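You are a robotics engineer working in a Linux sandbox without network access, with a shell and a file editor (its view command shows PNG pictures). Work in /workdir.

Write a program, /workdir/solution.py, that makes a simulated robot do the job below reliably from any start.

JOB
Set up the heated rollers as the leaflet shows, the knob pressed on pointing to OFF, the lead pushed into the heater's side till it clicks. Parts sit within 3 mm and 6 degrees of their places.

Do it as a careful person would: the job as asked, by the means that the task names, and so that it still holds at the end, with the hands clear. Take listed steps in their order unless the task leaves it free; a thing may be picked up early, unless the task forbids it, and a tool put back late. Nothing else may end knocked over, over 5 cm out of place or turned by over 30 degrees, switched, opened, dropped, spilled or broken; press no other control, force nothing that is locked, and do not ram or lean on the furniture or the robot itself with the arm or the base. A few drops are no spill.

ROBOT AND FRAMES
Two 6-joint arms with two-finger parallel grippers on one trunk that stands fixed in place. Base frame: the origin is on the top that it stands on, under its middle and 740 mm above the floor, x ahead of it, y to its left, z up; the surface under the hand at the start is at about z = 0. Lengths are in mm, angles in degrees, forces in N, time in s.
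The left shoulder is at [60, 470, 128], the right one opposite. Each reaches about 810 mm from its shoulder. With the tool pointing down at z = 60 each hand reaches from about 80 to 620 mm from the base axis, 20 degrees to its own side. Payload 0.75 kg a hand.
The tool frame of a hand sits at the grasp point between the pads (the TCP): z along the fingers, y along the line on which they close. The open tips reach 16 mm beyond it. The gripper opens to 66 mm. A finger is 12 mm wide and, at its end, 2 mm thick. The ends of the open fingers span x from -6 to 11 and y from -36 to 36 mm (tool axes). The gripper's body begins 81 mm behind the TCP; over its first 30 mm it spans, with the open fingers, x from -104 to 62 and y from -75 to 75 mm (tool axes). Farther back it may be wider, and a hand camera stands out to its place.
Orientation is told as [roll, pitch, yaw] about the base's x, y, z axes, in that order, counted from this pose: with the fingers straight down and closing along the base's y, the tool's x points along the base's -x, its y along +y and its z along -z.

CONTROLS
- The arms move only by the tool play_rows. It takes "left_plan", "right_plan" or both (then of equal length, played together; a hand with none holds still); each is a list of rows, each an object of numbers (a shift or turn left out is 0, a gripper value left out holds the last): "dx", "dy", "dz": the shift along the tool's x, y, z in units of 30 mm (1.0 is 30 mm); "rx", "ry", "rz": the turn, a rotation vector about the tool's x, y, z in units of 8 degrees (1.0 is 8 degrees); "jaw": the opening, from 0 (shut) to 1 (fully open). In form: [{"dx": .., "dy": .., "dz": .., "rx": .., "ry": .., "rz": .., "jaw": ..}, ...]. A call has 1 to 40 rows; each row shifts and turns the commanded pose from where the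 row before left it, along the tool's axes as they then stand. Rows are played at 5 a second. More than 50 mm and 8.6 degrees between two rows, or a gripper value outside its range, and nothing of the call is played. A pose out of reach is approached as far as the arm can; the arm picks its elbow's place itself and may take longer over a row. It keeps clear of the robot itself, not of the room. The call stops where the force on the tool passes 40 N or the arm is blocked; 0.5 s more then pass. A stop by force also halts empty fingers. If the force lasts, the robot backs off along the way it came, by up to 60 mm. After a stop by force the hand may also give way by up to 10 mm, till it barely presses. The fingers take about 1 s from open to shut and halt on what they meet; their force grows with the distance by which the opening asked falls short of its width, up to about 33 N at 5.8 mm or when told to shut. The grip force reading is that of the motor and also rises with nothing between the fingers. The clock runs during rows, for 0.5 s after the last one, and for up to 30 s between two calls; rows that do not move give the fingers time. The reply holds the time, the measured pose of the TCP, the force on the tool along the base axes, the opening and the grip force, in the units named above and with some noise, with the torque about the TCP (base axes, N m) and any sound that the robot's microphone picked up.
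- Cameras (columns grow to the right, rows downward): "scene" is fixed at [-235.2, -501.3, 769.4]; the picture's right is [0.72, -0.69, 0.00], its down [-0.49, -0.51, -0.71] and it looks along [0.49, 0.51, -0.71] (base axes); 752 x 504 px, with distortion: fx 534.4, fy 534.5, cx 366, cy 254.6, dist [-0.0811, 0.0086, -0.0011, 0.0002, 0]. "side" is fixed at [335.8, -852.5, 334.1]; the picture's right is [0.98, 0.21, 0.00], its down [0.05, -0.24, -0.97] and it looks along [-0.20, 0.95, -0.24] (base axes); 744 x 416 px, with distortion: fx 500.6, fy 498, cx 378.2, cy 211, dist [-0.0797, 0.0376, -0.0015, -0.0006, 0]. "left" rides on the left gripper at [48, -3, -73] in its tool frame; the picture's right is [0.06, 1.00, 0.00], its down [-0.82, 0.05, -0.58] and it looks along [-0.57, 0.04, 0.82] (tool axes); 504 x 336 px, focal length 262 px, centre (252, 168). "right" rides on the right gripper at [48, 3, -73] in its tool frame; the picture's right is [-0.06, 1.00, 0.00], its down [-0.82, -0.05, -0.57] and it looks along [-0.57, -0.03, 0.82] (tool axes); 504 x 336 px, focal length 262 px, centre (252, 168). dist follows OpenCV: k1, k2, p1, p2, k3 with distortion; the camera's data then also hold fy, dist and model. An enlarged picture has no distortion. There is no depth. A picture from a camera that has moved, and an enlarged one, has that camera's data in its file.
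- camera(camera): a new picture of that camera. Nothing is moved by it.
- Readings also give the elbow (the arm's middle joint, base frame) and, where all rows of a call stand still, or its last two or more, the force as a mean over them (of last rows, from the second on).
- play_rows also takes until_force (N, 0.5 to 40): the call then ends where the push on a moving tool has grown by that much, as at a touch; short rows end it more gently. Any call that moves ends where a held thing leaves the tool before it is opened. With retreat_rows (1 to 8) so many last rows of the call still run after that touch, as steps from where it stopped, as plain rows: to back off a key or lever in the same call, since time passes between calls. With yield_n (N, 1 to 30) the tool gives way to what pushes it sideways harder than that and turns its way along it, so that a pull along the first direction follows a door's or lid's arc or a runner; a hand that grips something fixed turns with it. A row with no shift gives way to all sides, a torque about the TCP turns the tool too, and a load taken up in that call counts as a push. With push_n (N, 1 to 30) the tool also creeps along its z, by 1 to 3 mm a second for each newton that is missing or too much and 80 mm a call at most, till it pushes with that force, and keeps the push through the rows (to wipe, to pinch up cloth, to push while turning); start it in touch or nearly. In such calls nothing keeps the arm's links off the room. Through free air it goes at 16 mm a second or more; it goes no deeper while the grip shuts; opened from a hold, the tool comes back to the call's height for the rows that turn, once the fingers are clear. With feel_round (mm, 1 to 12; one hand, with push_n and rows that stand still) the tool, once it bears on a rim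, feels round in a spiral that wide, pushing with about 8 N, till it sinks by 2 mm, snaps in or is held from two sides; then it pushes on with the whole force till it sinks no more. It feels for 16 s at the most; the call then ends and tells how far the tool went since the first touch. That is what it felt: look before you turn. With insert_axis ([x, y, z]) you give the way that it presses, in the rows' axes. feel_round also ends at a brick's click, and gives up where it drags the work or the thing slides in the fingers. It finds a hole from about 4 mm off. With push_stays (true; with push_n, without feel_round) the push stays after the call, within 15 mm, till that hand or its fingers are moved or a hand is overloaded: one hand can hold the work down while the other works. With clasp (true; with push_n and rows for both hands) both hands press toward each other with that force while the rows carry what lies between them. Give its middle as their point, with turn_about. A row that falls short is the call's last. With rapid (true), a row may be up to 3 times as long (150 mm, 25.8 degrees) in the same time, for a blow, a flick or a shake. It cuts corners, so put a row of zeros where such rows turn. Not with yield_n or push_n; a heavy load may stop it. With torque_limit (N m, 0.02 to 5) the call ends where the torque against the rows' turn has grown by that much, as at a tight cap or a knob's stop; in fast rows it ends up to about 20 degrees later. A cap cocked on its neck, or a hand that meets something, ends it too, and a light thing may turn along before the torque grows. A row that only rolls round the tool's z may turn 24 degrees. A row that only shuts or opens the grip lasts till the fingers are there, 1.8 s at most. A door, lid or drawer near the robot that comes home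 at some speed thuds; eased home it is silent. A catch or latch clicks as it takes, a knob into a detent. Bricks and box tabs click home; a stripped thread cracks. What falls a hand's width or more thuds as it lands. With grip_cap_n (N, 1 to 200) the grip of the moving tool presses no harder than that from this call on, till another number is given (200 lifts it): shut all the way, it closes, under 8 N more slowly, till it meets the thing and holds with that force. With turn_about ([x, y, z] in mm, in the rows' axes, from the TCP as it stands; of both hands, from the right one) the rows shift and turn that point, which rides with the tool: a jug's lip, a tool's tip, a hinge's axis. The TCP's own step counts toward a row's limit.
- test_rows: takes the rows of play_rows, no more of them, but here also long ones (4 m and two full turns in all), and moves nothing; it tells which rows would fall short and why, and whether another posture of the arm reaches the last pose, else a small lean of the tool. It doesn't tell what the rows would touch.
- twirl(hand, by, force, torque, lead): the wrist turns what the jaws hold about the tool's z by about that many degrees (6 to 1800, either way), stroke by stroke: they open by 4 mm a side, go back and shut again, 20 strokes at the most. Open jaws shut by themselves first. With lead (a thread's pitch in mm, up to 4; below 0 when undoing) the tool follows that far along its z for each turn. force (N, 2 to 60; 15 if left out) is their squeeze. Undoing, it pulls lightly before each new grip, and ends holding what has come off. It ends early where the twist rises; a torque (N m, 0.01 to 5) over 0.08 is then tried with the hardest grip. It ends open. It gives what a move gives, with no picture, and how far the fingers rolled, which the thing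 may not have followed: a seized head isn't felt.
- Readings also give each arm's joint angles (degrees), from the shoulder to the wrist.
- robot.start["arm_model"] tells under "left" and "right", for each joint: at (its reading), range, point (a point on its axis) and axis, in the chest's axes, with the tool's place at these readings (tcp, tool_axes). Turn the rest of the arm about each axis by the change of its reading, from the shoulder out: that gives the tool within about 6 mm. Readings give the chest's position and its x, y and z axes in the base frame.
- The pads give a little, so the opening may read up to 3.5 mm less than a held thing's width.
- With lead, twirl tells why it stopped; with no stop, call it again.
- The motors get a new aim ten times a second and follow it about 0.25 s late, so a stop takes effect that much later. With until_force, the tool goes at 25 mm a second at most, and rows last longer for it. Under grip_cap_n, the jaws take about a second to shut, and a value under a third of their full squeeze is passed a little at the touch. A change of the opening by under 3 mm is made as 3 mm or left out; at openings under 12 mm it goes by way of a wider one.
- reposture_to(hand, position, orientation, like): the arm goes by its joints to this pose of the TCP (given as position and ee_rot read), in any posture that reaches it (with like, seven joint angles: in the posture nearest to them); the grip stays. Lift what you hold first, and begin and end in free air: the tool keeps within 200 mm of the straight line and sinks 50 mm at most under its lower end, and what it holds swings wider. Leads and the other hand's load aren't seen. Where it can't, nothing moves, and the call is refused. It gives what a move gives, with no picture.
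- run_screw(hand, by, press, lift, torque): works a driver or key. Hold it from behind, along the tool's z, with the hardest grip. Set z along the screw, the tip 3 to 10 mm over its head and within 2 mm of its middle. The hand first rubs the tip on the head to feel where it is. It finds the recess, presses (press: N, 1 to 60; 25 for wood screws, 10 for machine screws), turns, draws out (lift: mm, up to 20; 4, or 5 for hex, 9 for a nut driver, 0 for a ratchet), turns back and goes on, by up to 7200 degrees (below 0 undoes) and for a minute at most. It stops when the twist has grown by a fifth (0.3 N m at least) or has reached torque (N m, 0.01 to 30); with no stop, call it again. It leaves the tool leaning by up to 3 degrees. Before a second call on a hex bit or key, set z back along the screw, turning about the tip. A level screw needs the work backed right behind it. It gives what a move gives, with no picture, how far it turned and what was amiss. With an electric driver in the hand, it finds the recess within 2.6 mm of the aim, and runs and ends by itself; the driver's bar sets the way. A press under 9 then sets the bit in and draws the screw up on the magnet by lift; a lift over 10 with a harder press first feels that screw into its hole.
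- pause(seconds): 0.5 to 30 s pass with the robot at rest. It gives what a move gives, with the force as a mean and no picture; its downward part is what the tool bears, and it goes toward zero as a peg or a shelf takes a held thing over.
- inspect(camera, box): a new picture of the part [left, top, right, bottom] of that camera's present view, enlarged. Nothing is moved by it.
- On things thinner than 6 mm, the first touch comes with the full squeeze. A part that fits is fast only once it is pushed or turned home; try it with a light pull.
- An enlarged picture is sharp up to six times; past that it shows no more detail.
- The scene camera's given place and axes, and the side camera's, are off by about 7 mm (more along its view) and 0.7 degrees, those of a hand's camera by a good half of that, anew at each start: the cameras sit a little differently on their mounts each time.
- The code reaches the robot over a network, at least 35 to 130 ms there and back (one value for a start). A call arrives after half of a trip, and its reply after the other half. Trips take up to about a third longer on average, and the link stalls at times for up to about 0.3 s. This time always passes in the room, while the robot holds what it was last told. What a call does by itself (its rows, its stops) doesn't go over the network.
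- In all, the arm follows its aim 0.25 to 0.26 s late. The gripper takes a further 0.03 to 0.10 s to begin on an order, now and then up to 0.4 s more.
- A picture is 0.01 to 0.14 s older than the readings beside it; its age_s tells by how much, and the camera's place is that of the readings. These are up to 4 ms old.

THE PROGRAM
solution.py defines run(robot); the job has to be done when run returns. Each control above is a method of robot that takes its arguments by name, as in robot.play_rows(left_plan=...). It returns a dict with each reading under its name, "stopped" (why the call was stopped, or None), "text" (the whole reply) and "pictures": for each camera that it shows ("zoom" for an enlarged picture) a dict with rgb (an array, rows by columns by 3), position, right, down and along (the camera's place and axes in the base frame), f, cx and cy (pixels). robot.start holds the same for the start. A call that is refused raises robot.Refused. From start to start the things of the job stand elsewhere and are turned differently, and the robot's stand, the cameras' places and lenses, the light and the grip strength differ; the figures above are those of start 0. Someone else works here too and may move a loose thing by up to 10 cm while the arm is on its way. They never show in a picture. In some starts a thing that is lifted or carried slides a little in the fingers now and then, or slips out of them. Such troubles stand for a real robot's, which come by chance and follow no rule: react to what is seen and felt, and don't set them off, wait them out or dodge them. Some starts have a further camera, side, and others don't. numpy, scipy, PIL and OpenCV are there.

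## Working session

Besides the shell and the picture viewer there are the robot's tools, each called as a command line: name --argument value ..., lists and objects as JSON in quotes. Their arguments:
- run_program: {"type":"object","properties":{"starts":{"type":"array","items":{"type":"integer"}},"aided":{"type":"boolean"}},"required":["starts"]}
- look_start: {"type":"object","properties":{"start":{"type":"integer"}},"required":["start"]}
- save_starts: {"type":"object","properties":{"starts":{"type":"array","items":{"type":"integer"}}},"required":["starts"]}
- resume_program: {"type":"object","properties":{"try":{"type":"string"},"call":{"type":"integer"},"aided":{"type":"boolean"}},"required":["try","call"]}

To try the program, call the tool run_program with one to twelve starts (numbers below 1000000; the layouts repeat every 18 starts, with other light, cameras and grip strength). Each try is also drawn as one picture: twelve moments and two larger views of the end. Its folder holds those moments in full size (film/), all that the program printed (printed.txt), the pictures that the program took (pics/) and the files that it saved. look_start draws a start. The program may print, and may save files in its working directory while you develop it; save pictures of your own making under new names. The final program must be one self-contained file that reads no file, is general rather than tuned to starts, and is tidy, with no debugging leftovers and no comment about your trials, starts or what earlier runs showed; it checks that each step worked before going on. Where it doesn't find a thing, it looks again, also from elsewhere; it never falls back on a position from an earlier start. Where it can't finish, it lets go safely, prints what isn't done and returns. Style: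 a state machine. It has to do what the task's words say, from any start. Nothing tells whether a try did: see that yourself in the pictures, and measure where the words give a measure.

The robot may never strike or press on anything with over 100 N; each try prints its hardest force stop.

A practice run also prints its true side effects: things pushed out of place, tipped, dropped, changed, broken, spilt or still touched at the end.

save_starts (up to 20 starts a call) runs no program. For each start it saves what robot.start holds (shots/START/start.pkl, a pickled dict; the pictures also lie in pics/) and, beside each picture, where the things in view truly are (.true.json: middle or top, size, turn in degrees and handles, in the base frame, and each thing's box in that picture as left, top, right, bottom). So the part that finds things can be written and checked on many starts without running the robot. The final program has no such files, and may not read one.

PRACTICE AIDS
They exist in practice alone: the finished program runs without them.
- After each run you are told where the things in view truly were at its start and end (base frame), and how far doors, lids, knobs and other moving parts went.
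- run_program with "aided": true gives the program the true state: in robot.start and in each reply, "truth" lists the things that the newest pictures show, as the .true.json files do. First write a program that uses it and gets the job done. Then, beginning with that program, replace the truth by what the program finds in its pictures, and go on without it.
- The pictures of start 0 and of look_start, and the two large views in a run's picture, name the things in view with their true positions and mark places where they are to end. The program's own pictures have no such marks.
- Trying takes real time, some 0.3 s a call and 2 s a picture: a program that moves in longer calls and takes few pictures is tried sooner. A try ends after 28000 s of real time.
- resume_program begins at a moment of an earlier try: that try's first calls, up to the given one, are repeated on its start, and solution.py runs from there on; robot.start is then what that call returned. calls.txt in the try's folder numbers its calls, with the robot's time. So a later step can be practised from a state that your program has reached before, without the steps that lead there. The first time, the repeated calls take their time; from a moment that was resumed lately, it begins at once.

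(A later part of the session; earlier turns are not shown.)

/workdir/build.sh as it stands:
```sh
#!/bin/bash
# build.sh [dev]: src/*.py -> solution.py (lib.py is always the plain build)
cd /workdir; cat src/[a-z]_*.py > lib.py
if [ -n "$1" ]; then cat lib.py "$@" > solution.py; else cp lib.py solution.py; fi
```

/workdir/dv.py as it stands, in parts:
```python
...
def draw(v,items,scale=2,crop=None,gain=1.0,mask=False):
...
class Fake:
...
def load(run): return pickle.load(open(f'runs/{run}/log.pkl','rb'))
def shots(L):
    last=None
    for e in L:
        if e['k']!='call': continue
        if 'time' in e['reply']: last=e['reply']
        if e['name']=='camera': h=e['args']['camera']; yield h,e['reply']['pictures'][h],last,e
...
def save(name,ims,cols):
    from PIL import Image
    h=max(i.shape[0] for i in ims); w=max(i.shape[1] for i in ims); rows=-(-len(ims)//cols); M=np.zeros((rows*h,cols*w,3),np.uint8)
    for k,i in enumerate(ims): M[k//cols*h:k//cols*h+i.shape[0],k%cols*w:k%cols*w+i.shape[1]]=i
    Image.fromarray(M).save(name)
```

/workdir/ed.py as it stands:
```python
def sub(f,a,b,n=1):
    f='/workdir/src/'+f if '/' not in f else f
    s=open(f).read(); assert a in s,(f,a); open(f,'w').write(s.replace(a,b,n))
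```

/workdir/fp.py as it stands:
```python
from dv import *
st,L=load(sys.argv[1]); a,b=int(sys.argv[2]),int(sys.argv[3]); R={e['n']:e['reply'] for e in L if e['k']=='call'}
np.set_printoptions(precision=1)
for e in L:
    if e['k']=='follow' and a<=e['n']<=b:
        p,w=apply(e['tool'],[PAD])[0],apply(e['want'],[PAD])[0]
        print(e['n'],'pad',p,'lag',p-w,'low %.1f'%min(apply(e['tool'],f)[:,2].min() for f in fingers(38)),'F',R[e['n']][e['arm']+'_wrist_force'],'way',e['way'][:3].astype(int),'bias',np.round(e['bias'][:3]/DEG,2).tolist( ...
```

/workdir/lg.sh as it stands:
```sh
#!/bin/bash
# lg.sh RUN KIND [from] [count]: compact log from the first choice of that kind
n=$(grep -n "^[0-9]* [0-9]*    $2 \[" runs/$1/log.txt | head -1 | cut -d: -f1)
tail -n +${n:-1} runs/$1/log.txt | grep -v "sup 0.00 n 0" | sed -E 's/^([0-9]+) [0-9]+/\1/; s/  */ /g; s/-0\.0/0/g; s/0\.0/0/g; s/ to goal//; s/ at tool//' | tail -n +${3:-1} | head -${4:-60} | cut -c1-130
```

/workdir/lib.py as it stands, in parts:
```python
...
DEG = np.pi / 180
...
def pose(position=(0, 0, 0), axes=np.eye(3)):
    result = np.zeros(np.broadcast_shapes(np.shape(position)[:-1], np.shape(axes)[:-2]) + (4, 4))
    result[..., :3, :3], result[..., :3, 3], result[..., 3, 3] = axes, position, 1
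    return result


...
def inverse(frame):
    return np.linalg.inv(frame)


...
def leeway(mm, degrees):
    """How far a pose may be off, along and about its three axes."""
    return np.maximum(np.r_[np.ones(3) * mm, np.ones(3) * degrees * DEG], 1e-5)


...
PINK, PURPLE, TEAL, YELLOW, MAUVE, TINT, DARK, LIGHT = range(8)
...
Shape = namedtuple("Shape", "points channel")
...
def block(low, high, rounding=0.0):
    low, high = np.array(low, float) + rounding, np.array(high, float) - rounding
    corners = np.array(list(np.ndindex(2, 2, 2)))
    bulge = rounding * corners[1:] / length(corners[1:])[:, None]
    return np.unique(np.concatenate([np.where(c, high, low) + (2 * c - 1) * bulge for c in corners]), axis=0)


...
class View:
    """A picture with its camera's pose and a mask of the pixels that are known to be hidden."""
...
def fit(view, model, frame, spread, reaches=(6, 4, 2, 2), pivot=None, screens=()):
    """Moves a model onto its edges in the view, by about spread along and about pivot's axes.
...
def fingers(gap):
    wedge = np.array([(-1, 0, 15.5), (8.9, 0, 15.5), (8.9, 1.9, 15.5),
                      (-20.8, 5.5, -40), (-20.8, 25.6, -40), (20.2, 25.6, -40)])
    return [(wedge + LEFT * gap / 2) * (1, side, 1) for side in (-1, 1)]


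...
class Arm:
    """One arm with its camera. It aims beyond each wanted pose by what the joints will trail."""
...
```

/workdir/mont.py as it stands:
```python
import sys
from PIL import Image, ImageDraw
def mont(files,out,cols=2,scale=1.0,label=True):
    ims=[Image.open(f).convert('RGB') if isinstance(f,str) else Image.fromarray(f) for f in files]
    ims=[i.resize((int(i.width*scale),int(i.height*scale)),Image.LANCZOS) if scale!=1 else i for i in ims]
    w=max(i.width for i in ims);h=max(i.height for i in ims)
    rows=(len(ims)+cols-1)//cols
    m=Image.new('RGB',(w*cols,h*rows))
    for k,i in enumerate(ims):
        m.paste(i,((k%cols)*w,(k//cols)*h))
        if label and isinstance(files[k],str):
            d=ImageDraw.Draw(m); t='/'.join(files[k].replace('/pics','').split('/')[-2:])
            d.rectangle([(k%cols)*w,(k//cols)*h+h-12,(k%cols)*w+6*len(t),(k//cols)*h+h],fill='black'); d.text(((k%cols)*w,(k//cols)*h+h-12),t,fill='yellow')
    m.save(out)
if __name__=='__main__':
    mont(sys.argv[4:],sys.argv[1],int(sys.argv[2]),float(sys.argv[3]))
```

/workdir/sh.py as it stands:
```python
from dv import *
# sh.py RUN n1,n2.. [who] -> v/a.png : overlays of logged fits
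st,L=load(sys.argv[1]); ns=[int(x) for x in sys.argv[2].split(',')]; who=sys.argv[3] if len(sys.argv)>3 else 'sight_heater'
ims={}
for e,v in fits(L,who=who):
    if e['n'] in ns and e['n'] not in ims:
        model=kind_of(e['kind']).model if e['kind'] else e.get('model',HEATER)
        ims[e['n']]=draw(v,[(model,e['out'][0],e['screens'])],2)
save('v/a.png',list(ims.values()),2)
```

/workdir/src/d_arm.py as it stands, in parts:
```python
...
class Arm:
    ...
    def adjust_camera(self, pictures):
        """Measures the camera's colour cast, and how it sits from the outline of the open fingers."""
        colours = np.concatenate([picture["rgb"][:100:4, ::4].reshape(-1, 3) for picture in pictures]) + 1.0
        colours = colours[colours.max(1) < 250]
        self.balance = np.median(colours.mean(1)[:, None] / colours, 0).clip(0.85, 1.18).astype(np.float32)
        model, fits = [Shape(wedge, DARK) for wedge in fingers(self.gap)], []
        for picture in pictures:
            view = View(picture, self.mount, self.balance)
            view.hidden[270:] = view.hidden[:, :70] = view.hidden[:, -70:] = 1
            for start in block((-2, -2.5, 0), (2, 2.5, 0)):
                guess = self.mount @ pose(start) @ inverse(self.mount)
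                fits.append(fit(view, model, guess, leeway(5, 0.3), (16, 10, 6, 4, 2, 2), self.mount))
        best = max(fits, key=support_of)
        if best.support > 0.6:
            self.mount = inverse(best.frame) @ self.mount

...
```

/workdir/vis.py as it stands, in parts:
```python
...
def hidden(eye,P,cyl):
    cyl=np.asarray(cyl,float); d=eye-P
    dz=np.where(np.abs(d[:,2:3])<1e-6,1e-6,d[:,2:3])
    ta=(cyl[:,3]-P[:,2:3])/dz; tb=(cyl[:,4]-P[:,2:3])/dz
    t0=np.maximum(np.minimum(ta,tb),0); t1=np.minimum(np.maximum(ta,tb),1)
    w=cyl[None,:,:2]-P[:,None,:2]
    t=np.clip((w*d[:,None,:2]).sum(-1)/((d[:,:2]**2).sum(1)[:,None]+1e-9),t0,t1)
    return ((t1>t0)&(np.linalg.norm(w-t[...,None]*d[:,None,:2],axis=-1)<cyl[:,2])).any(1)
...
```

```bash
cd /workdir && cat dv.py | head -60; ./lg.sh 015_start35 lead 1 30; python fp.py 015_start35 363 385; ls runs/015_start35 runs/015_start35/film; ls runs/015_start35/pics | tail -60 | head -20
```

```text
import pickle, numpy as np, cv2, sys
from lib import *
from mont import mont
np.set_printoptions(precision=2,suppress=True,linewidth=200)
def draw(v,items,scale=2,crop=None,gain=1.0,mask=False):
    im=np.clip(v.image*gain,0,255).astype(np.uint8)
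    if mask:
        e=cv2.morphologyEx(v.hidden,cv2.MORPH_GRADIENT,np.ones((2,2),np.uint8))>0; im[e]=(0,120,255)
    im=cv2.resize(im,None,fx=scale,fy=scale,interpolation=cv2.INTER_CUBIC)
    for it in items:
        model,frame=it[:2]
        pts,n,ch,_=outline(v,model,frame,v.mask(it[2] if len(it)>2 else ()))
        if not len(pts): continue
        px=v.project(apply(frame,pts)); e,ok=find_edges(v,px,n,ch,2); ok&=length(e-px)<1
        for u,o in zip(px,ok):
            x,y=np.round((u+.5)*scale-.5).astype(int); im[y:y+1+(scale>1),x:x+1+(scale>1)]=(0,255,0) if o else (255,0,0)
    if crop: im=im[crop[1]*scale:crop[3]*scale,crop[0]*scale:crop[2]*scale]
    return im
def read_pose(r,h): return pose(r[h+'_position'],Rotation.from_euler('xyz',r[h+'_ee_rot'],degrees=True).as_matrix()@np.diag([-1.,1,-1]))
def cam_pose(p): return pose(p['position'],Rotation.from_matrix(np.c_[p['right'],p['down'],p['along']]).as_matrix())
NAMES={'large heated roller':'large roller','medium heated roller':'medium roller','small heated roller':'small roller','pin cup':'pin cup','heat knob':'knob','clear cover':'cover','lead connector':'lead'}
class Fake:
    def __init__(s,st): s.start=st
def load(run): return pickle.load(open(f'runs/{run}/log.pkl','rb'))
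def shots(L):
    last=None
    for e in L:
        if e['k']!='call': continue
        if 'time' in e['reply']: last=e['reply']
        if e['name']=='camera': h=e['args']['camera']; yield h,e['reply']['pictures'][h],last,e
def layout(s):
    import json,glob; T={}
    for f in glob.glob(f'shots/{s%18}/pics/*.true.json'):
        for t in json.load(open(f))['things']: T[t['name'],tuple(t['centre'])]=t
    return list(T.values())

def fits(L,kind=False,who=None):
    pics={e['n']:e for e in L if e['k']=='call' and e['name']=='camera'}
    for e in L:
        if e['k']=='fit' and (kind is False or e['kind']==kind) and (who is None or e['who']==who) and e['n'] in pics:
            c=pics[e['n']]; v=View(c['reply']['pictures'][c['args']['camera']],e['cam'],e['balance'])
            v.hidden=v.mask(apply(e['cam']@inverse(e['mount']),p) for p in finger_screens(e['gap']))
            e['truth']=c['reply'].get('truth'); yield e,v
def kind_of(name): return next(k for k in KINDS if k.name==name)
def save(name,ims,cols):
    from PIL import Image
    h=max(i.shape[0] for i in ims); w=max(i.shape[1] for i in ims); rows=-(-len(ims)//cols); M=np.zeros((rows*h,cols*w,3),np.uint8)
    for k,i in enumerate(ims): M[k//cols*h:k//cols*h+i.shape[0],k%cols*w:k%cols*w+i.shape[1]]=i
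    Image.fromarray(M).save(name)
363 lead [-266.7 -207.8 0] seat 0 right cost 4.4 tilt 22 q [63.5 27.8 92.9 13.6 41.6 -42.6]
363 APPROACH
367 sight_heater sup 1.00 n 21 [0.4 -0.5 -1.0 -0.2 0 -0.1]
367 sight_parts lead sup 1.00 seen 1.00 [0.9 -1.1 0 0 0 -0.4] T-me [-0.8 2.1 0] tilt 90 yaw -0
369 sight_parts lead sup 0.95 seen 1.00 [0.3 1.0 -0.3 -0.1 0 0.1] T-me [-1.1 1.1 0.3] tilt 90 yaw -0
369 GRIP
375 HEARD ['stopped in row 3 (right hand): the force on the tool passed its limit at 42 N (the readings are from after the stop); 
375 SETBACK Setback('the right arm was stopped: stopped in row 3 (right hand): the force on the tool passed its limit at 42 N (the
375 RECOVER
381 sight_heater sup 1.00 n 11 [0.5 -0.4 -0.6 -0.1 0 -0.1]
381 sight_parts lead sup 0.93 seen 1.00 [0.1 -0.3 -0.1 -0.1 0 0.1] T-me [-1.1 1.4 0.1] tilt 90 yaw -0
381 SEARCH
381 CHOOSE
381 lead [-265.4 -208.2 0] seat 0 right cost 4.4 tilt 22 q [63.5 27.8 92.9 13.6 41.6 -42.6]
381 APPROACH
384 sight_heater sup 1.00 n 22 [0.1 -0.6 -0.7 -0.1 0 0]
384 sight_parts lead sup 1.00 seen 1.00 [-0.3 -0.6 0 0 0 -0.1] T-me [-0.8 2.0 0] tilt 90 yaw -0
386 sight_parts lead sup 0.96 seen 1.00 [0.4 0.7 -0.3 0 0 0] T-me [-1.2 1.3 0.3] tilt 90 yaw -0
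386 GRIP
392 HEARD ['stopped in row 3 (right hand): the force on the tool passed its limit at 42 N (the readings are from after the stop); 
392 SETBACK Setback('the right arm was stopped: stopped in row 3 (right hand): the force on the tool passed its limit at 42 N (the
392 RECOVER
398 sight_heater sup 1.00 n 14 [0.3 -0.5 -0.6 -0.1 0 -0.1]
398 sight_parts lead sup 0.94 seen 1.00 [-0.2 -0.5 -0.1 -0.1 0 0.1] T-me [-1.0 1.8 0.1] tilt 90 yaw -0
398 SEARCH
398 CHOOSE
398 lead [-265.5 -208.6 0] seat 0 right cost 4.4 tilt 22 q [63.5 27.8 92.9 13.6 41.6 -42.6]
398 APPROACH
401 sight_heater sup 1.00 n 20 [0.2 -0.7 -0.8 -0.1 0 -0.1]
401 sight_parts lead sup 1.00 seen 1.00 [-0.2 -0.2 0 0 0 -0.1] T-me [-0.9 2.0 0] tilt 90 yaw -0
364 pad [-55.5 328.1 251.4] lag [ 1.5 -1.   1.5] low 244.9 F [5.0, -1.0, 2.0] way [ 1 -1  1] bias [0.08, -0.19, -0.01]
365 pad [-249.7 -272.7  176.1] lag [ 0.2 -0.5  0.8] low 168.1 F [1.2, 1.3, 2.2] way [1 1 1] bias [-0.05, 0.06, -0.11]
368 pad [-263.1 -221.6   41.6] lag [-0.4 -0.5  0. ] low 33.5 F [0.3, 0.0, 2.3] way [1 1 1] bias [0.0, 0.0, 0.0]
371 pad [-264.8 -210.3   14.9] lag [ 0.1 -0.2 -1.2] low 6.7 F [-0.4, -4.8, 1.8] way [ 1  1 -1] bias [-0.08, 0.03, -0.01]
372 pad [-264.6 -209.8   14.1] lag [ 0.8 -1.9  3.6] low 6.0 F [0.0, -18.4, 16.2] way [ 1  1 -1] bias [-0.12, -0.01, -0.13]
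373 pad [-264.4 -209.8   14. ] lag [ 1.1 -1.8  3.5] low 5.9 F [-0.4, -25.4, 22.7] way [ 1  1 -1] bias [0.03, 0.35, -0.26]
374 pad [-264.4 -209.7   14. ] lag [ 1.1 -1.7  3.5] low 5.9 F [0.0, -25.1, 25.5] way [ 1  1 -1] bias [0.13, 0.66, -0.26]
375 pad [-264.3 -207.6   13.8] lag [1.2 0.3 3.3] low 5.6 F [-0.9, -1.4, 5.2] way [0 0 0] bias [0.23, 0.95, -0.26]
376 pad [-264.6 -208.    13.9] lag [-0.3 -0.4  0.1] low 5.8 F [0.4, -0.3, -1.0] way [0 0 0] bias [0.0, 0.0, 0.0]
378 pad [-256.8 -237.5   81.4] lag [ 0.7 -1.9 -1.9] low 73.2 F [0.5, 0.8, -4.2] way [-1 -1 -1] bias [0.0, 0.0, 0.0]
382 pad [-249.  -270.   175.1] lag [-0.2  2.7 -0.2] low 167.1 F [1.6, 6.1, 0.6] way [-1 -1  1] bias [0.0, 0.0, 0.0]
385 pad [-262.7 -220.3   43.3] lag [-0.1  0.7  1.7] low 35.2 F [0.7, 0.4, 3.4] way [1 1 1] bias [0.0, 0.0, 0.0]
runs/015_start35:
calls.txt
film
film.png
log.pkl
log.txt
pics
printed.txt
solution.py

runs/015_start35/film:
00_0s.png
01_27s.png
02_73s.png
03_122s.png
04_179s.png
05_225s.png
06_326s.png
07_403s.png
08_561s.png
09_695s.png
10_902s.png
11_963s.png
529_right.json
529_right.png
531_right.json
531_right.png
542_right.json
542_right.png
545_right.json
545_right.png
547_right.json
547_right.png
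558_right.json
558_right.png
562_right.json
562_right.png
564_right.json
564_right.png
575_right.json
575_right.png
577_right.json
577_right.png
```

```bash
cd /workdir && python sh.py 015_start35 367,369 sight_parts
```

```text
(no output)
```

View /workdir/v/a.png

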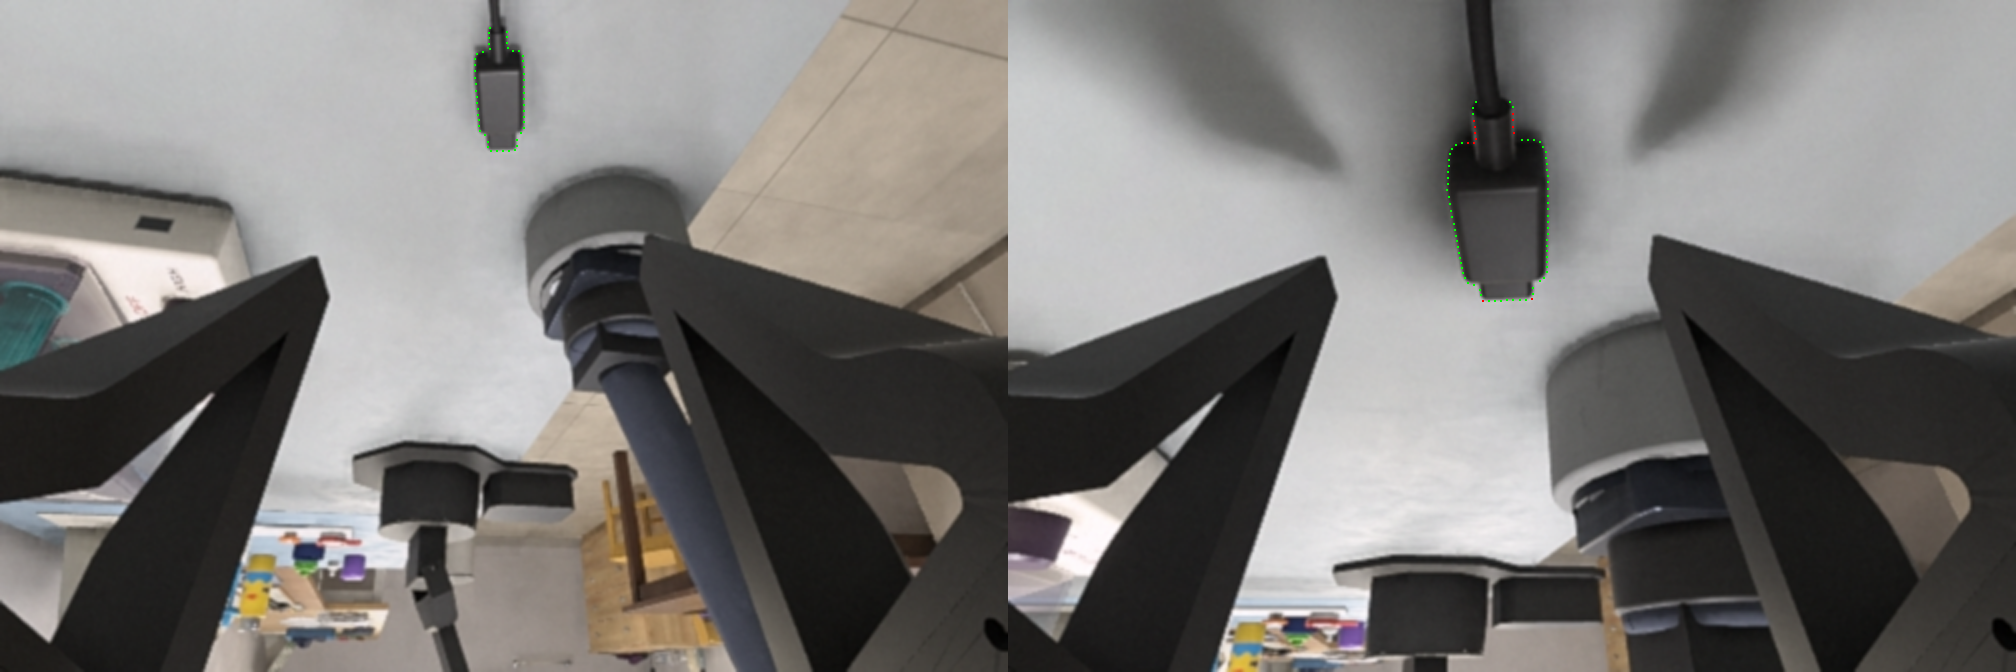

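View /workdir/runs/015_start35/film/09_695s.png

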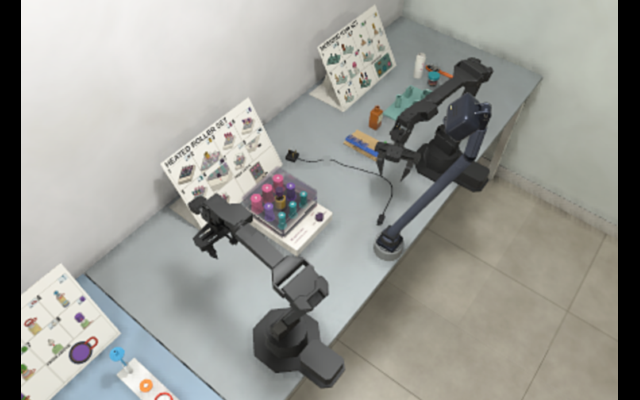

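```bash
cd /workdir && cat > y1.py <<'E'
from dv import *
st,L=load('015_start35')
for e in L:
    if e['k']=='call' and 370<=e['n']<=376:
        r=e['reply']; print(e['n'],r['right_position'],r['right_ee_rot'],r['right_wrist_force'],r['right_torque'],r['right_finger_gap'])
for e in L:
    if e['k']=='follow' and e['n']==373: print(e['tool']); print((e['q']-e['path'][-1])/DEG, e['q']/DEG)
s=[e for e in L if e['k']=='state' and e['n']==369][0]['snap']
print(s['cal'][1][0][:3],s['cal'][1][0][3:15]/DEG,s['cal'][1][0][15:]); print(s['arms'][1]['mount'])
print([ (t['name'],t['centre']) for t in st['truth'] if t['name'] in('roller heater','lead connector')])
E
python y1.py; ./lg.sh 015_start35 lead 1 400 | tail -90 | head -60
```

```text
370 [91.9, -98.8, 41.4] [-2.8, -20.3, 112.5] [-0.3, -0.1, 3.1] [-0.12, 0.01, 0.07] 38.1
371 [90.5, -88.5, 14.6] [-2.8, -20.5, 112.4] [-0.4, -4.8, 1.8] [-0.14, 0.03, 0.06] 38.1
372 [90.6, -88.0, 13.8] [-2.7, -20.6, 113.1] [0.0, -18.4, 16.2] [-0.21, 0.16, 0.24] 38.4
373 [90.9, -87.9, 13.7] [-2.7, -20.2, 113.0] [-0.4, -25.4, 22.7] [-0.33, 0.41, 0.31] 38.9
374 [90.9, -87.8, 13.7] [-2.7, -20.2, 113.0] [0.0, -25.1, 25.5] [-0.55, 0.4, 0.45] 38.9
375 [91.1, -85.8, 13.5] [-2.3, -20.8, 111.2] [-0.9, -1.4, 5.2] [0.16, -0.2, -0.12] 37.8
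376 [90.7, -86.2, 13.6] [-2.7, -20.6, 112.6] [0.4, -0.3, -1.0] [0.16, -0.01, -0.08] 37.8
[[   0.24   -0.97   -0.09 -264.38]
 [  -0.9    -0.26    0.36 -209.85]
 [  -0.37   -0.     -0.93   23.63]
 [   0.      0.      0.      1.  ]]
[-0.23 -0.68  0.01 -0.46  0.87 -0.31] [ 81.15   9.38 125.91  18.14  27.14 -46.28]
[-295.13 -591.9   127.96] [-0.31 -0.51 -0.56  1.24 -0.71  6.12  0.    0.01  0.12  0.47  0.4   0.  ] [ 1.85  2.77 -5.89 -0.   -0.    0.  ]
[[ -0.04  -0.82  -0.57  51.61]
 [  1.    -0.03  -0.02   3.42]
 [ -0.    -0.58   0.82 -72.84]
 [  0.     0.     0.     1.  ]]
[('lead connector', [85.0, -81.0, 8.0]), ('roller heater', [353.0, 120.0, 46.0])]
586 push [-2.8 -18.3 0.8] lag [-0.2 0.9 -0.7] rot [0 0 0.1] F [3.6 6.9 -2.6] 
587 CARRY
588 mv [1.6 -49.7 1.4] lag [1.6 0.3 1.4]
589 fit_held lead sup 0.65 seen 0.82 [0 0 0 0 0 0] T-me [0.2 1.8 -0.5] tilt 90 yaw 0
589 sight_heater sup 0.17 n 12 [3.7 0.3 0.3 0.1 -0.1 -0.4]
589 ALIGN
590 mv [-1.7 -28.0 -0.5] lag [-1.7 0 -0.5]
591 fit_held lead sup 0.73 seen 0.82 [0 0 0 0 0 0] T-me [0.4 2.0 -0.5] tilt 90 yaw 0
591 sight_heater sup 0.21 n 15 [2.9 0.2 0.4 0.1 -0.2 -0.3]
592 mv [-2.2 -19.4 -2.2] lag [-0.9 -0.4 -1.4]
593 mv [-1.6 -15.2 -1.4] lag [-0.3 0.3 -0.6]
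594 push [-0.1 -7.4 -0.8] lag [1.2 -0.4 0] rot [0 0.1 0.1] F [-3.2 -6.9 0.3] 
594 PRESS
595 push [-0.8 -2.7 0.6] lag [-0.8 1.8 0.6] rot [0.1 -0.3 0.6] F [-2.8 -6.3 0.5] [0 5.0 0]
596 push [-1.3 5.7 3.5] lag [-1.3 5.4 3.5] rot [1.1 -0.4 0.4] F [-3.2 -7.6 0.1] [0 10 0]
597 push [-1.4 10.1 6.8] lag [-1.4 9.1 6.8] rot [1.7 -0.6 0.7] F [-2.3 -1.5 1.1] [0 15.0 0]
598 push [-1.0 10.5 6.1] lag [-1.0 9.5 6.1] rot [1.8 -0.7 0.2] F [-0.2 -3.3 0.7] [0 20 0]
599 push [-1.3 10.9 5.2] lag [-1.3 10 5.2] rot [1.7 -0.7 0] F [2.1 -1.9 -0.8] [0 25.0 0]
600 push [-1.8 12.4 5.9] lag [-1.8 11.4 5.9] rot [2.2 -0.8 -0.1] F [2.6 2.5 -4.0] [0 30 0]
601 push [-3.1 14.2 9.3] lag [-3.1 13.2 9.3] rot [2.5 -1.0 0.3] F [1.1 0.4 -5.0] [0 35.0 0]
601 SETBACK Setback('the lead does not click home')
601 RECOVER
602 push [-2.8 12.5 9.3] lag [0.3 -1.7 0] rot [0.1 0.1 0.2] F [4.8 8.1 -1.7] 
602 WITHDRAW
603 push [-2.4 4.7 8.6] lag [0.4 0.2 -0.7] rot [0 0 0.2] F [3.8 8.0 -2.3] 
604 push [-2.3 -3.4 8.8] lag [0.1 -0.1 0.2] rot [0.1 0 0.3] F [3.8 8.8 -2.0] 
605 push [-2.7 -10.6 8.7] lag [-0.4 0.8 -0.1] rot [0.1 -0.1 -0.1] F [3.0 6.7 -2.2] 
606 push [-2.7 -18.2 9.8] lag [0.1 0.4 1.2] rot [0.1 0 0] F [2.9 6.1 -1.3] 
607 CARRY
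608 mv [-0.2 2.1 56.8] lag [-0.2 2.1 0.8]
608 SET_DOWN
609 mv [0.9 0.5 16.5] lag [0.9 0.5 2.5]
610 fit_held lead sup 0.79 seen 0.82 [0 -0.1 0.1 0 0 -0.1] T-me [-0.3 2.0 0.5] tilt 90 yaw -0
611 mv [0.1 -1.6 2.3] lag [0.1 -1.6 -1.7]
612 push [0.4 0 -0.1] lag [0.4 0 1.4] rot [0.1 0 -0.4] F [-1.1 -7.7 6.9] 
612 RELEASE
613 push [0.5 2.3 0.4] lag [0.1 2.3 0.5] rot [0.6 0 0] F [-0.2 -2.1 2.1] 
616 CHECK
617 sight_heater sup 0.41 n 9 [1.6 -2.4 -2.9 -0.5 0.2 -0.4]
617 RESULT lead None T-me [-0.4 4.4 0] tilt 90 yaw -0
617 CHOOSE
617 lead [-265.1 -208.2 0] seat 0 right cost 4.4 tilt 22 q [63.4 28.2 92.3 13.8 41.9 -42.8]
617 APPROACH
620 sight_heater sup 0.40 n 8 [-1.3 0.3 -0.2 0 0.2 0.2]
620 sight_parts lead sup 1.00 seen 1.00 [-0.3 1.1 0 0 0 -0.1] T-me [-0.1 3.4 0] tilt 90 yaw -0
622 sight_parts lead sup 0.94 seen 1.00 [0.3 0.1 -0.2 0 0 -0.1] T-me [-0.4 3.3 0.2] tilt 90 yaw -0
622 GRIP
628 HEARD ['stopped in row 3 (right hand): the force on the tool passed its limit at 42 N (the readings are from after the stop); 
628 SETBACK Setback('the right arm was stopped: stopped in row 3 (right hand): the force on the tool passed its limit at 42 N (the
628 RECOVER
634 sight_heater sup 0.50 n 8 [0.8 -1.8 -2.2 -0.4 0.2 -0.3]
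634 sight_parts lead sup 0.94 seen 1.00 [0 -0.2 -0.1 -0.1 0 0.1] T-me [-0.4 3.5 0.1] tilt 90 yaw -0
634 SEARCH
634 CHOOSE
634 lead [-265.2 -207.3 0] seat 0 right cost 4.4 tilt 22 q [63.4 28.2 92.3 13.8 41.9 -42.8]
634 APPROACH
637 sight_heater sup 0.32 n 7 [0 -1.2 -1.5 -0.3 0.2 -0.1]
637 sight_parts lead sup 1.00 seen 1.00 [-0.3 -0.3 0 0 0 -0.2] T-me [-0.1 3.8 0] tilt 90 yaw -0
639 sight_parts lead sup 0.94 seen 1.00 [0.6 0.5 -0.1 0 0 0.1] T-me [-0.7 3.2 0.1] tilt 90 yaw -0
639 GRIP
```

```bash
cd /workdir && cat > y2.py <<'E'
from dv import *
import glob
out={}
for d in sorted(glob.glob('runs/01[045]_start*')):
    run=d[5:]
    try: st,L=load(run)
    except Exception as e: continue
    S=[e for e in L if e['k']=='state' and e['name']=='choose' and 'snap' in e]
    if len(S)<10: continue
    s=S[9]['snap']; n0=S[0]['n']
    pics={h:[(p,l[h+'_finger_gap']) for hh,p,l,e in shots(L) if hh==h and e['n']<=n0] for h in('left','right')}
    out[run]=(st,s,S[0]['snap'],pics)
    for i,h in enumerate(('left','right')):
        v=s['cal'][i][0]; m=s['arms'][i]['mount']
        print(run[9:],h[0],len(s['cal'][i][1]),'shz %.1f'%v[2],'mount',m[:3,3]-(48,3 if i else -3,-73),'tool',v[15:18],v[18:]/DEG)
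pickle.dump(out,open('v/mounts.pkl','wb'))
E
python y2.py
```

```text
10 l 23 shz 126.7 mount [-0.45 -0.2   5.48] tool [-0.32  0.24  0.27] [ 0.14  0.09 -0.02]
10 r 16 shz 125.7 mount [ 1.02 -2.31 -0.89] tool [-0.2  -0.12 -1.15] [-0.01  0.09  0.02]
4 l 11 shz 126.4 mount [-0.74 -0.31  0.03] tool [-0.63  0.14  1.36] [0.08 0.02 0.  ]
4 r 40 shz 121.9 mount [ 0.31 -1.02 -1.15] tool [-0.32  0.27 -1.36] [-0.02 -0.05  0.04]
5 l 7 shz 125.6 mount [ 5.1  -1.18  0.02] tool [-0.21 -0.39  0.02] [ 0.03 -0.1  -0.07]
5 r 43 shz 122.2 mount [ 0.89 -0.35  7.78] tool [-0.25  0.24  0.16] [-0.24  0.08  0.02]
0 l 6 shz 127.6 mount [ 1.   -1.2  -2.33] tool [-0.04 -0.02  0.85] [ 0.06 -0.08  0.07]
0 r 44 shz 124.0 mount [-8.31 -1.74  3.5 ] tool [-0.48 -0.13  0.42] [-0.16  0.05 -0.02]
1 l 13 shz 126.5 mount [ 4.34  0.44 -9.54] tool [-0.11  0.32  0.53] [ 0.09 -0.05  0.01]
1 r 36 shz 124.8 mount [ 0.27 -0.73  0.05] tool [-0.17  0.05  0.1 ] [-0.12 -0.02 -0.11]
12 l 24 shz 125.6 mount [-4.66 -5.43  0.62] tool [-0.57  0.19  0.74] [-0.11 -0.08  0.05]
12 r 15 shz 117.8 mount [-3.28 -1.82  1.09] tool [ 0.39 -0.14 -2.01] [-0.1  -0.03 -0.08]
13 l 22 shz 126.3 mount [-2.42  1.66  1.06] tool [-0.11  0.15  1.28] [ 0.05 -0.08 -0.04]
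13 r 23 shz 122.8 mount [-1.3   0.27 -3.31] tool [ 0.24 -0.46 -1.03] [-0.08  0.12  0.1 ]
2 l 21 shz 125.3 mount [-1.83 -3.12  1.35] tool [-0.01  0.24  0.91] [0.24 0.06 0.03]
2 r 25 shz 124.5 mount [ 0.22 -3.85  0.7 ] tool [-0.54 -0.1  -0.42] [-0.19 -0.01  0.07]
3 l 22 shz 127.3 mount [-2.63  2.02  0.53] tool [-0.03 -0.04  0.57] [ 0.06 -0.05 -0.03]
3 r 21 shz 122.6 mount [1.85 2.45 1.04] tool [-0.1  -0.05 -0.76] [-0.17  0.07 -0.06]
6 l 24 shz 126.3 mount [ 0.04 -0.29 -2.48] tool [-0.03  0.15  0.21] [ 0.14 -0.02  0.02]
6 r 21 shz 126.4 mount [-2.36 -1.74 -3.1 ] tool [-0.23 -0.21 -0.08] [ 0.01 -0.05  0.  ]
7 l 11 shz 129.4 mount [-3.71  0.74  5.6 ] tool [-0.3  -0.05  0.47] [ 0.11 -0.09 -0.07]
7 r 32 shz 125.5 mount [ 8.03 -0.61 -6.86] tool [-0.4  -0.14 -0.11] [-0.14 -0.03 -0.03]
9 l 21 shz 127.8 mount [-2.83  5.62 -1.18] tool [-0.28  0.31  1.32] [ 0.08  0.07 -0.  ]
9 r 25 shz 125.7 mount [ 1.21 -0.65 -9.87] tool [-0.21  0.11 -0.15] [-0.08 -0.05 -0.04]
18 l 7 shz 128.1 mount [-1.89  3.1  -1.32] tool [-0.51 -0.13  0.74] [ 0.23 -0.07  0.06]
18 r 60 shz 126.6 mount [ 8.47  0.95 -6.05] tool [-0.48  0.19  0.52] [ 0.   -0.09 -0.02]
22 l 17 shz 127.3 mount [-1.79  2.24 -1.14] tool [-0.39 -0.32  1.1 ] [ 0.11 -0.02  0.  ]
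22 r 40 shz 129.2 mount [-2.82  2.41  1.25] tool [-0.24  0.23  1.02] [-0.03  0.    0.04]
23 l 8 shz 127.5 mount [ 0.83 -1.27  0.4 ] tool [-0.32 -0.33  0.83] [ 0.08 -0.08 -0.07]
23 r 63 shz 126.1 mount [-2.43  0.93 -4.39] tool [-0.42  0.06  0.44] [-0.29  0.06  0.02]
26 l 11 shz 129.1 mount [-2.01  2.09 -5.5 ] tool [ 0.02 -0.29  1.14] [ 0.12 -0.08  0.02]
26 r 42 shz 128.2 mount [-2.69 -0.17  5.3 ] tool [-0.42  0.14  0.65] [ 0.14  0.23 -0.03]
28 l 30 shz 128.3 mount [-1.24  0.38 -0.42] tool [-0.57 -0.19  0.74] [ 0.21 -0.11 -0.01]
28 r 22 shz 128.1 mount [ 0.16 -0.78 -1.31] tool [-0.65 -0.06  1.97] [0.19 0.01 0.02]
29 l 37 shz 129.1 mount [-1.82 -0.75 -2.97] tool [-0.26 -0.33  1.21] [ 0.11 -0.1  -0.02]
29 r 19 shz 124.4 mount [ 0.03  2.74 -2.17] tool [-0.25  0.01 -0.21] [-0.37  0.   -0.02]
32 l 11 shz 127.7 mount [ 2.13 -6.05  1.09] tool [-0.22 -0.17  1.56] [ 0.07 -0.03 -0.04]
32 r 47 shz 128.7 mount [-0.16  0.33 -2.21] tool [-0.34 -0.02  1.5 ] [-0.24  0.01  0.  ]
33 l 27 shz 129.7 mount [-1.37  2.82  4.74] tool [-0.39 -0.52  2.06] [ 0.01 -0.05 -0.01]
33 r 34 shz 127.1 mount [-1.66  2.64  3.16] tool [-0.21  0.01  1.36] [-0.42 -0.02 -0.1 ]
34 l 29 shz 126.3 mount [-4.89  2.    5.2 ] tool [-0.03  0.11  0.28] [ 0.17 -0.07  0.03]
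34 r 26 shz 127.5 mount [-2.43  1.42  0.06] tool [-0.39  0.06  0.52] [-0.25 -0.06 -0.04]
35 l 33 shz 127.4 mount [-6.8  -0.4   4.35] tool [-0.57 -0.09  0.85] [-0.07  0.02  0.05]
35 r 18 shz 128.0 mount [3.61 0.42 0.16] tool [ 1.85  2.77 -5.89] [-0.07 -0.02  0.16]
```

```bash
cd /workdir && cat > y3.py <<'E'
from dv import *
D=pickle.load(open('v/mounts.pkl','rb'))
st,s,s0,pics=D['015_start35']
arm=Arm(Fake(st),'right'); P=[p for p,g in pics['right'][:7]]
arm.balance=s['arms'][1]['balance']; m0=arm.mount; print(m0[:3,3],[g for p,g in pics['right']])
model=[Shape(w,DARK) for w in fingers(66)]; ims=[]
for p in P:
    view=View(p,m0,arm.balance); view.hidden[270:]=view.hidden[:,:70]=view.hidden[:,-70:]=1
    F=[]
    for z in (0,-7,7):
      for start in block((-2,-2.5,z),(2,2.5,z)):
        f=fit(view,model,m0@pose(start)@inverse(m0),leeway(5,.3),(16,10,6,4,2,2),m0); F.append(f)
    print([round(f.support,2) for f in F]); 
    for b in (max(F[:4],key=support_of),max(F,key=support_of)): print('   ',b.support,(inverse(b.frame)@m0)[:3,3]-m0[:3,3])
    ims.append(draw(view,[(model,b.frame)],1))
save('v/a.png',ims,3)
E
python y3.py
```

```text
[ 45.71   2.34 -69.76] [66.1, 66.1, 66.1, 66.1, 66.1, 66.1, 66.1, 66.1, 66.1, 66.1]
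[np.float64(0.3), np.float64(0.92), np.float64(0.46), np.float64(0.92), np.float64(0.18), np.float64(0.91), np.float64(0.24), np.float64(0.91), np.float64(0.99), np.float64(0.99), np.float64(0.92), np.float64(0.92)]
    0.9234449760765551 [ 5.82  1.07 -2.9 ]
    0.9900497512437811 [  8.49   5.76 -11.32]
[np.float64(0.91), np.float64(0.91), np.float64(0.91), np.float64(0.91), np.float64(0.16), np.float64(0.91), np.float64(0.53), np.float64(0.91), np.float64(0.92), np.float64(0.99), np.float64(0.92), np.float64(0.92)]
    0.9142857142857143 [ 5.76  1.08 -2.8 ]
    0.9900497512437811 [  8.49   5.86 -11.28]
[np.float64(0.44), np.float64(0.89), np.float64(0.26), np.float64(0.89), np.float64(0.1), np.float64(0.9), np.float64(0.32), np.float64(0.72), np.float64(0.91), np.float64(0.99), np.float64(0.91), np.float64(0.91)]
    0.8947368421052632 [ 5.74  1.17 -2.67]
    0.9900497512437811 [  8.47   5.85 -11.28]
[np.float64(0.36), np.float64(0.91), np.float64(0.35), np.float64(0.9), np.float64(0.11), np.float64(0.91), np.float64(0.23), np.float64(1.0), np.float64(0.91), np.float64(1.0), np.float64(0.91), np.float64(0.91)]
    0.9090909090909091 [ 5.77  1.2  -2.75]
    1.0 [  8.43   5.93 -11.11]
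[np.float64(0.4), np.float64(0.86), np.float64(0.23), np.float64(0.86), np.float64(0.54), np.float64(0.86), np.float64(0.25), np.float64(0.86), np.float64(0.87), np.float64(0.87), np.float64(0.87), np.float64(0.87)]
    0.8571428571428571 [ 5.74  1.15 -2.82]
    0.8660287081339713 [ 5.77  1.16 -2.98]
[np.float64(0.93), np.float64(0.93), np.float64(0.5), np.float64(0.93), np.float64(0.17), np.float64(0.92), np.float64(0.33), np.float64(0.52), np.float64(1.0), np.float64(1.0), np.float64(0.92), np.float64(0.92)]
    0.9330143540669856 [ 5.77  1.23 -3.06]
    0.995 [  8.39   5.87 -11.3 ]
[np.float64(0.32), np.float64(0.9), np.float64(0.23), np.float64(0.9), np.float64(0.19), np.float64(0.89), np.float64(0.23), np.float64(0.9), np.float64(0.9), np.float64(1.0), np.float64(0.9), np.float64(0.9)]
    0.9 [ 5.73  1.14 -2.62]
    0.9950248756218906 [  8.48   5.95 -11.3 ]
```

View /workdir/v/a.png

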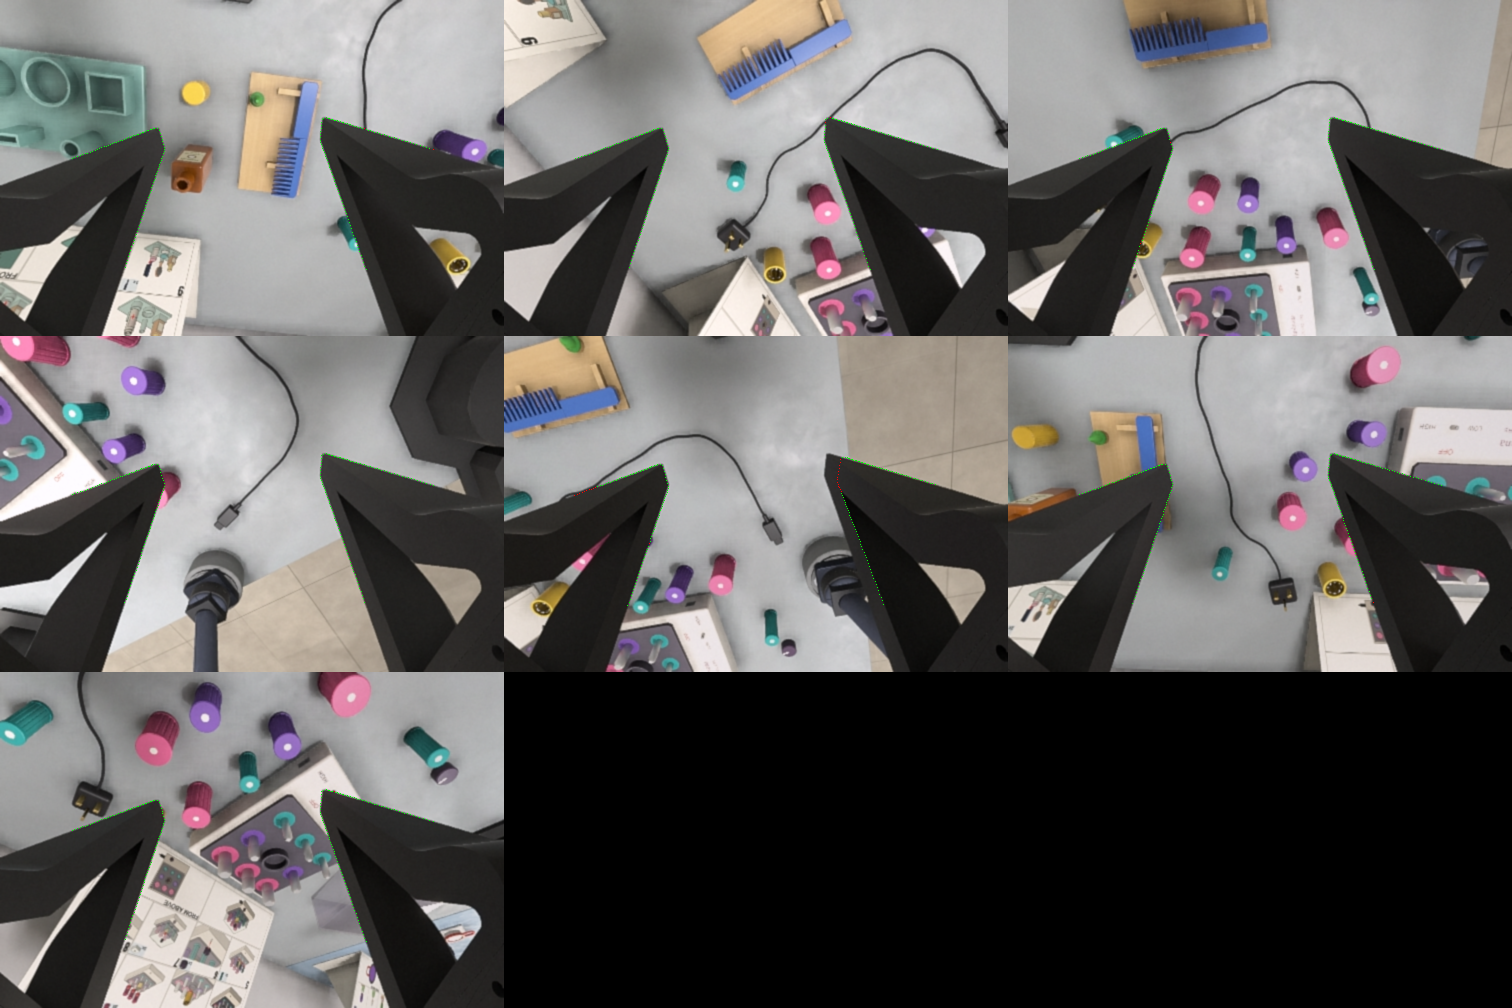

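```bash
cd /workdir && python - <<'E'
from ed import sub
sub('d_arm.py','''            for start in block((-2, -2.5, 0), (2, 2.5, 0)):
''','''            for start in (np.array(list(np.ndindex(3, 3, 3))) - 1) * (4, 4, 8):
''')
E
./build.sh; cat > y3.py <<'E'
from dv import *
import time
D=pickle.load(open('v/mounts.pkl','rb'))
for run,(st,s,s0,pics) in D.items():
    o=[]
    for i,h in enumerate(('left','right')):
        arm=Arm(Fake(st),h); m0=arm.mount; t=time.time(); arm.adjust_camera([p for p,g in pics[h][:7]])
        o+=[(inverse(m0)@arm.mount)[:3,3].round(1),(arm.mount-s['arms'][i]['mount'])[:3,3].round(1)]
    print(run[9:],*o,'%.1f'%(time.time()-t))
E
OMP_NUM_THREADS=1 python y3.py
```

```text
10 [ 0. -3.  5.] [ 0.   0.  -0.1] [-2.5 -0.1 -1.4] [ 0.   0.  -0.2] 2.0
4 [-0.5  0.4  0.5] [-0.  0. -0.] [-0.9 -0.  -1.5] [ 0.  -0.  -0.2] 2.0
5 [-1.8 -5.2 -3.1] [ 0.1  0.  -0.1] [ 0.1 -5.6  5.1] [ 0.   0.  -0.2] 2.0
0 [-1.2  0.9 -1.8] [ 0.   0.  -0.1] [-1.6  5.   7.3] [0. 0. 0.] 1.9
1 [ -0.    1.7 -11. ] [ 0.  -0.  -0.1] [-0.6 -0.8 -0.5] [ 0.  -0.  -0.1] 1.9
12 [-5.4  2.8  3.5] [-0.  0. -0.] [-1.7  2.4  3. ] [-0.  0.  0.] 2.0
13 [1.4 1.7 2.7] [-0.  -0.1 -0.1] [ 0.   2.6 -2.4] [0. 0. 0.] 2.1
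2 [-3.2 -0.4  1.8] [0.  0.  0.1] [-3.2 -0.5  0.2] [ 0.   0.  -0.1] 1.9
3 [1.2 1.4 1.9] [-0.  0. -0.] [ 3.2 -2.3 -0.6] [ 0.   0.  -0.1] 1.9
6 [-0.3  1.5 -1.6] [ 0.  -0.  -0.1] [-2.   3.6 -1.6] [-0.   0.1 -0.1] 1.9
7 [-0.1 -0.3  7. ] [ 0.  0. -0.] [ -0.6  -2.8 -11.3] [ 0.   0.1 -0.3] 2.0
9 [4.9 3.1 1.7] [ 0. -0.  0.] [-0.8  4.7 -9.4] [ 0.   0.  -0.1] 2.1
18 [2.9 2.8 0.9] [-0. -0.  0.] [ -0.1  -3.6 -10.2] [ 0.  -0.1 -0.1] 2.1
22 [2.8 1.2 0.1] [-0.   0.1 -0.1] [2.8 1.4 2.7] [ 0.  -0.   0.1] 2.2
23 [-2.1 -0.7  0.5] [-0. -0. -0.] [ 1.2  3.8 -2.5] [ 0.  -0.   0.1] 2.1
26 [ 1.5  5.4 -2.9] [-0.  0. -0.] [-0.  -1.4  5.2] [-0.  0. -0.] 2.1
28 [-0.2  1.3  0.8] [-0.  -0.  -0.1] [-1.1  0.4 -1.4] [ 0. -0. -0.] 2.1
29 [-1.7  2.4 -1.4] [ 0.   0.  -0.1] [ 3.2  0.7 -2. ] [-0.  0.  0.] 2.1
32 [-5.5 -3.2 -0.5] [ 0.   0.  -0.1] [ 0.4  1.3 -1.8] [-0.   0.   0.1] 2.2
33 [ 2.4 -2.2  4.5] [-0.  0. -0.] [ 3.3 -0.9  3. ] [-0.  0. -0.] 2.1
34 [0.9 0.8 7.6] [-0.   0.   0.1] [1.6 1.4 1.1] [-0.  0. -0.] 2.1
35 [-1.1  2.   7.3] [-0. -0.  0.] [  5.5  -0.7 -14.5] [ 2.7  4.9 -8.4] 2.2
```

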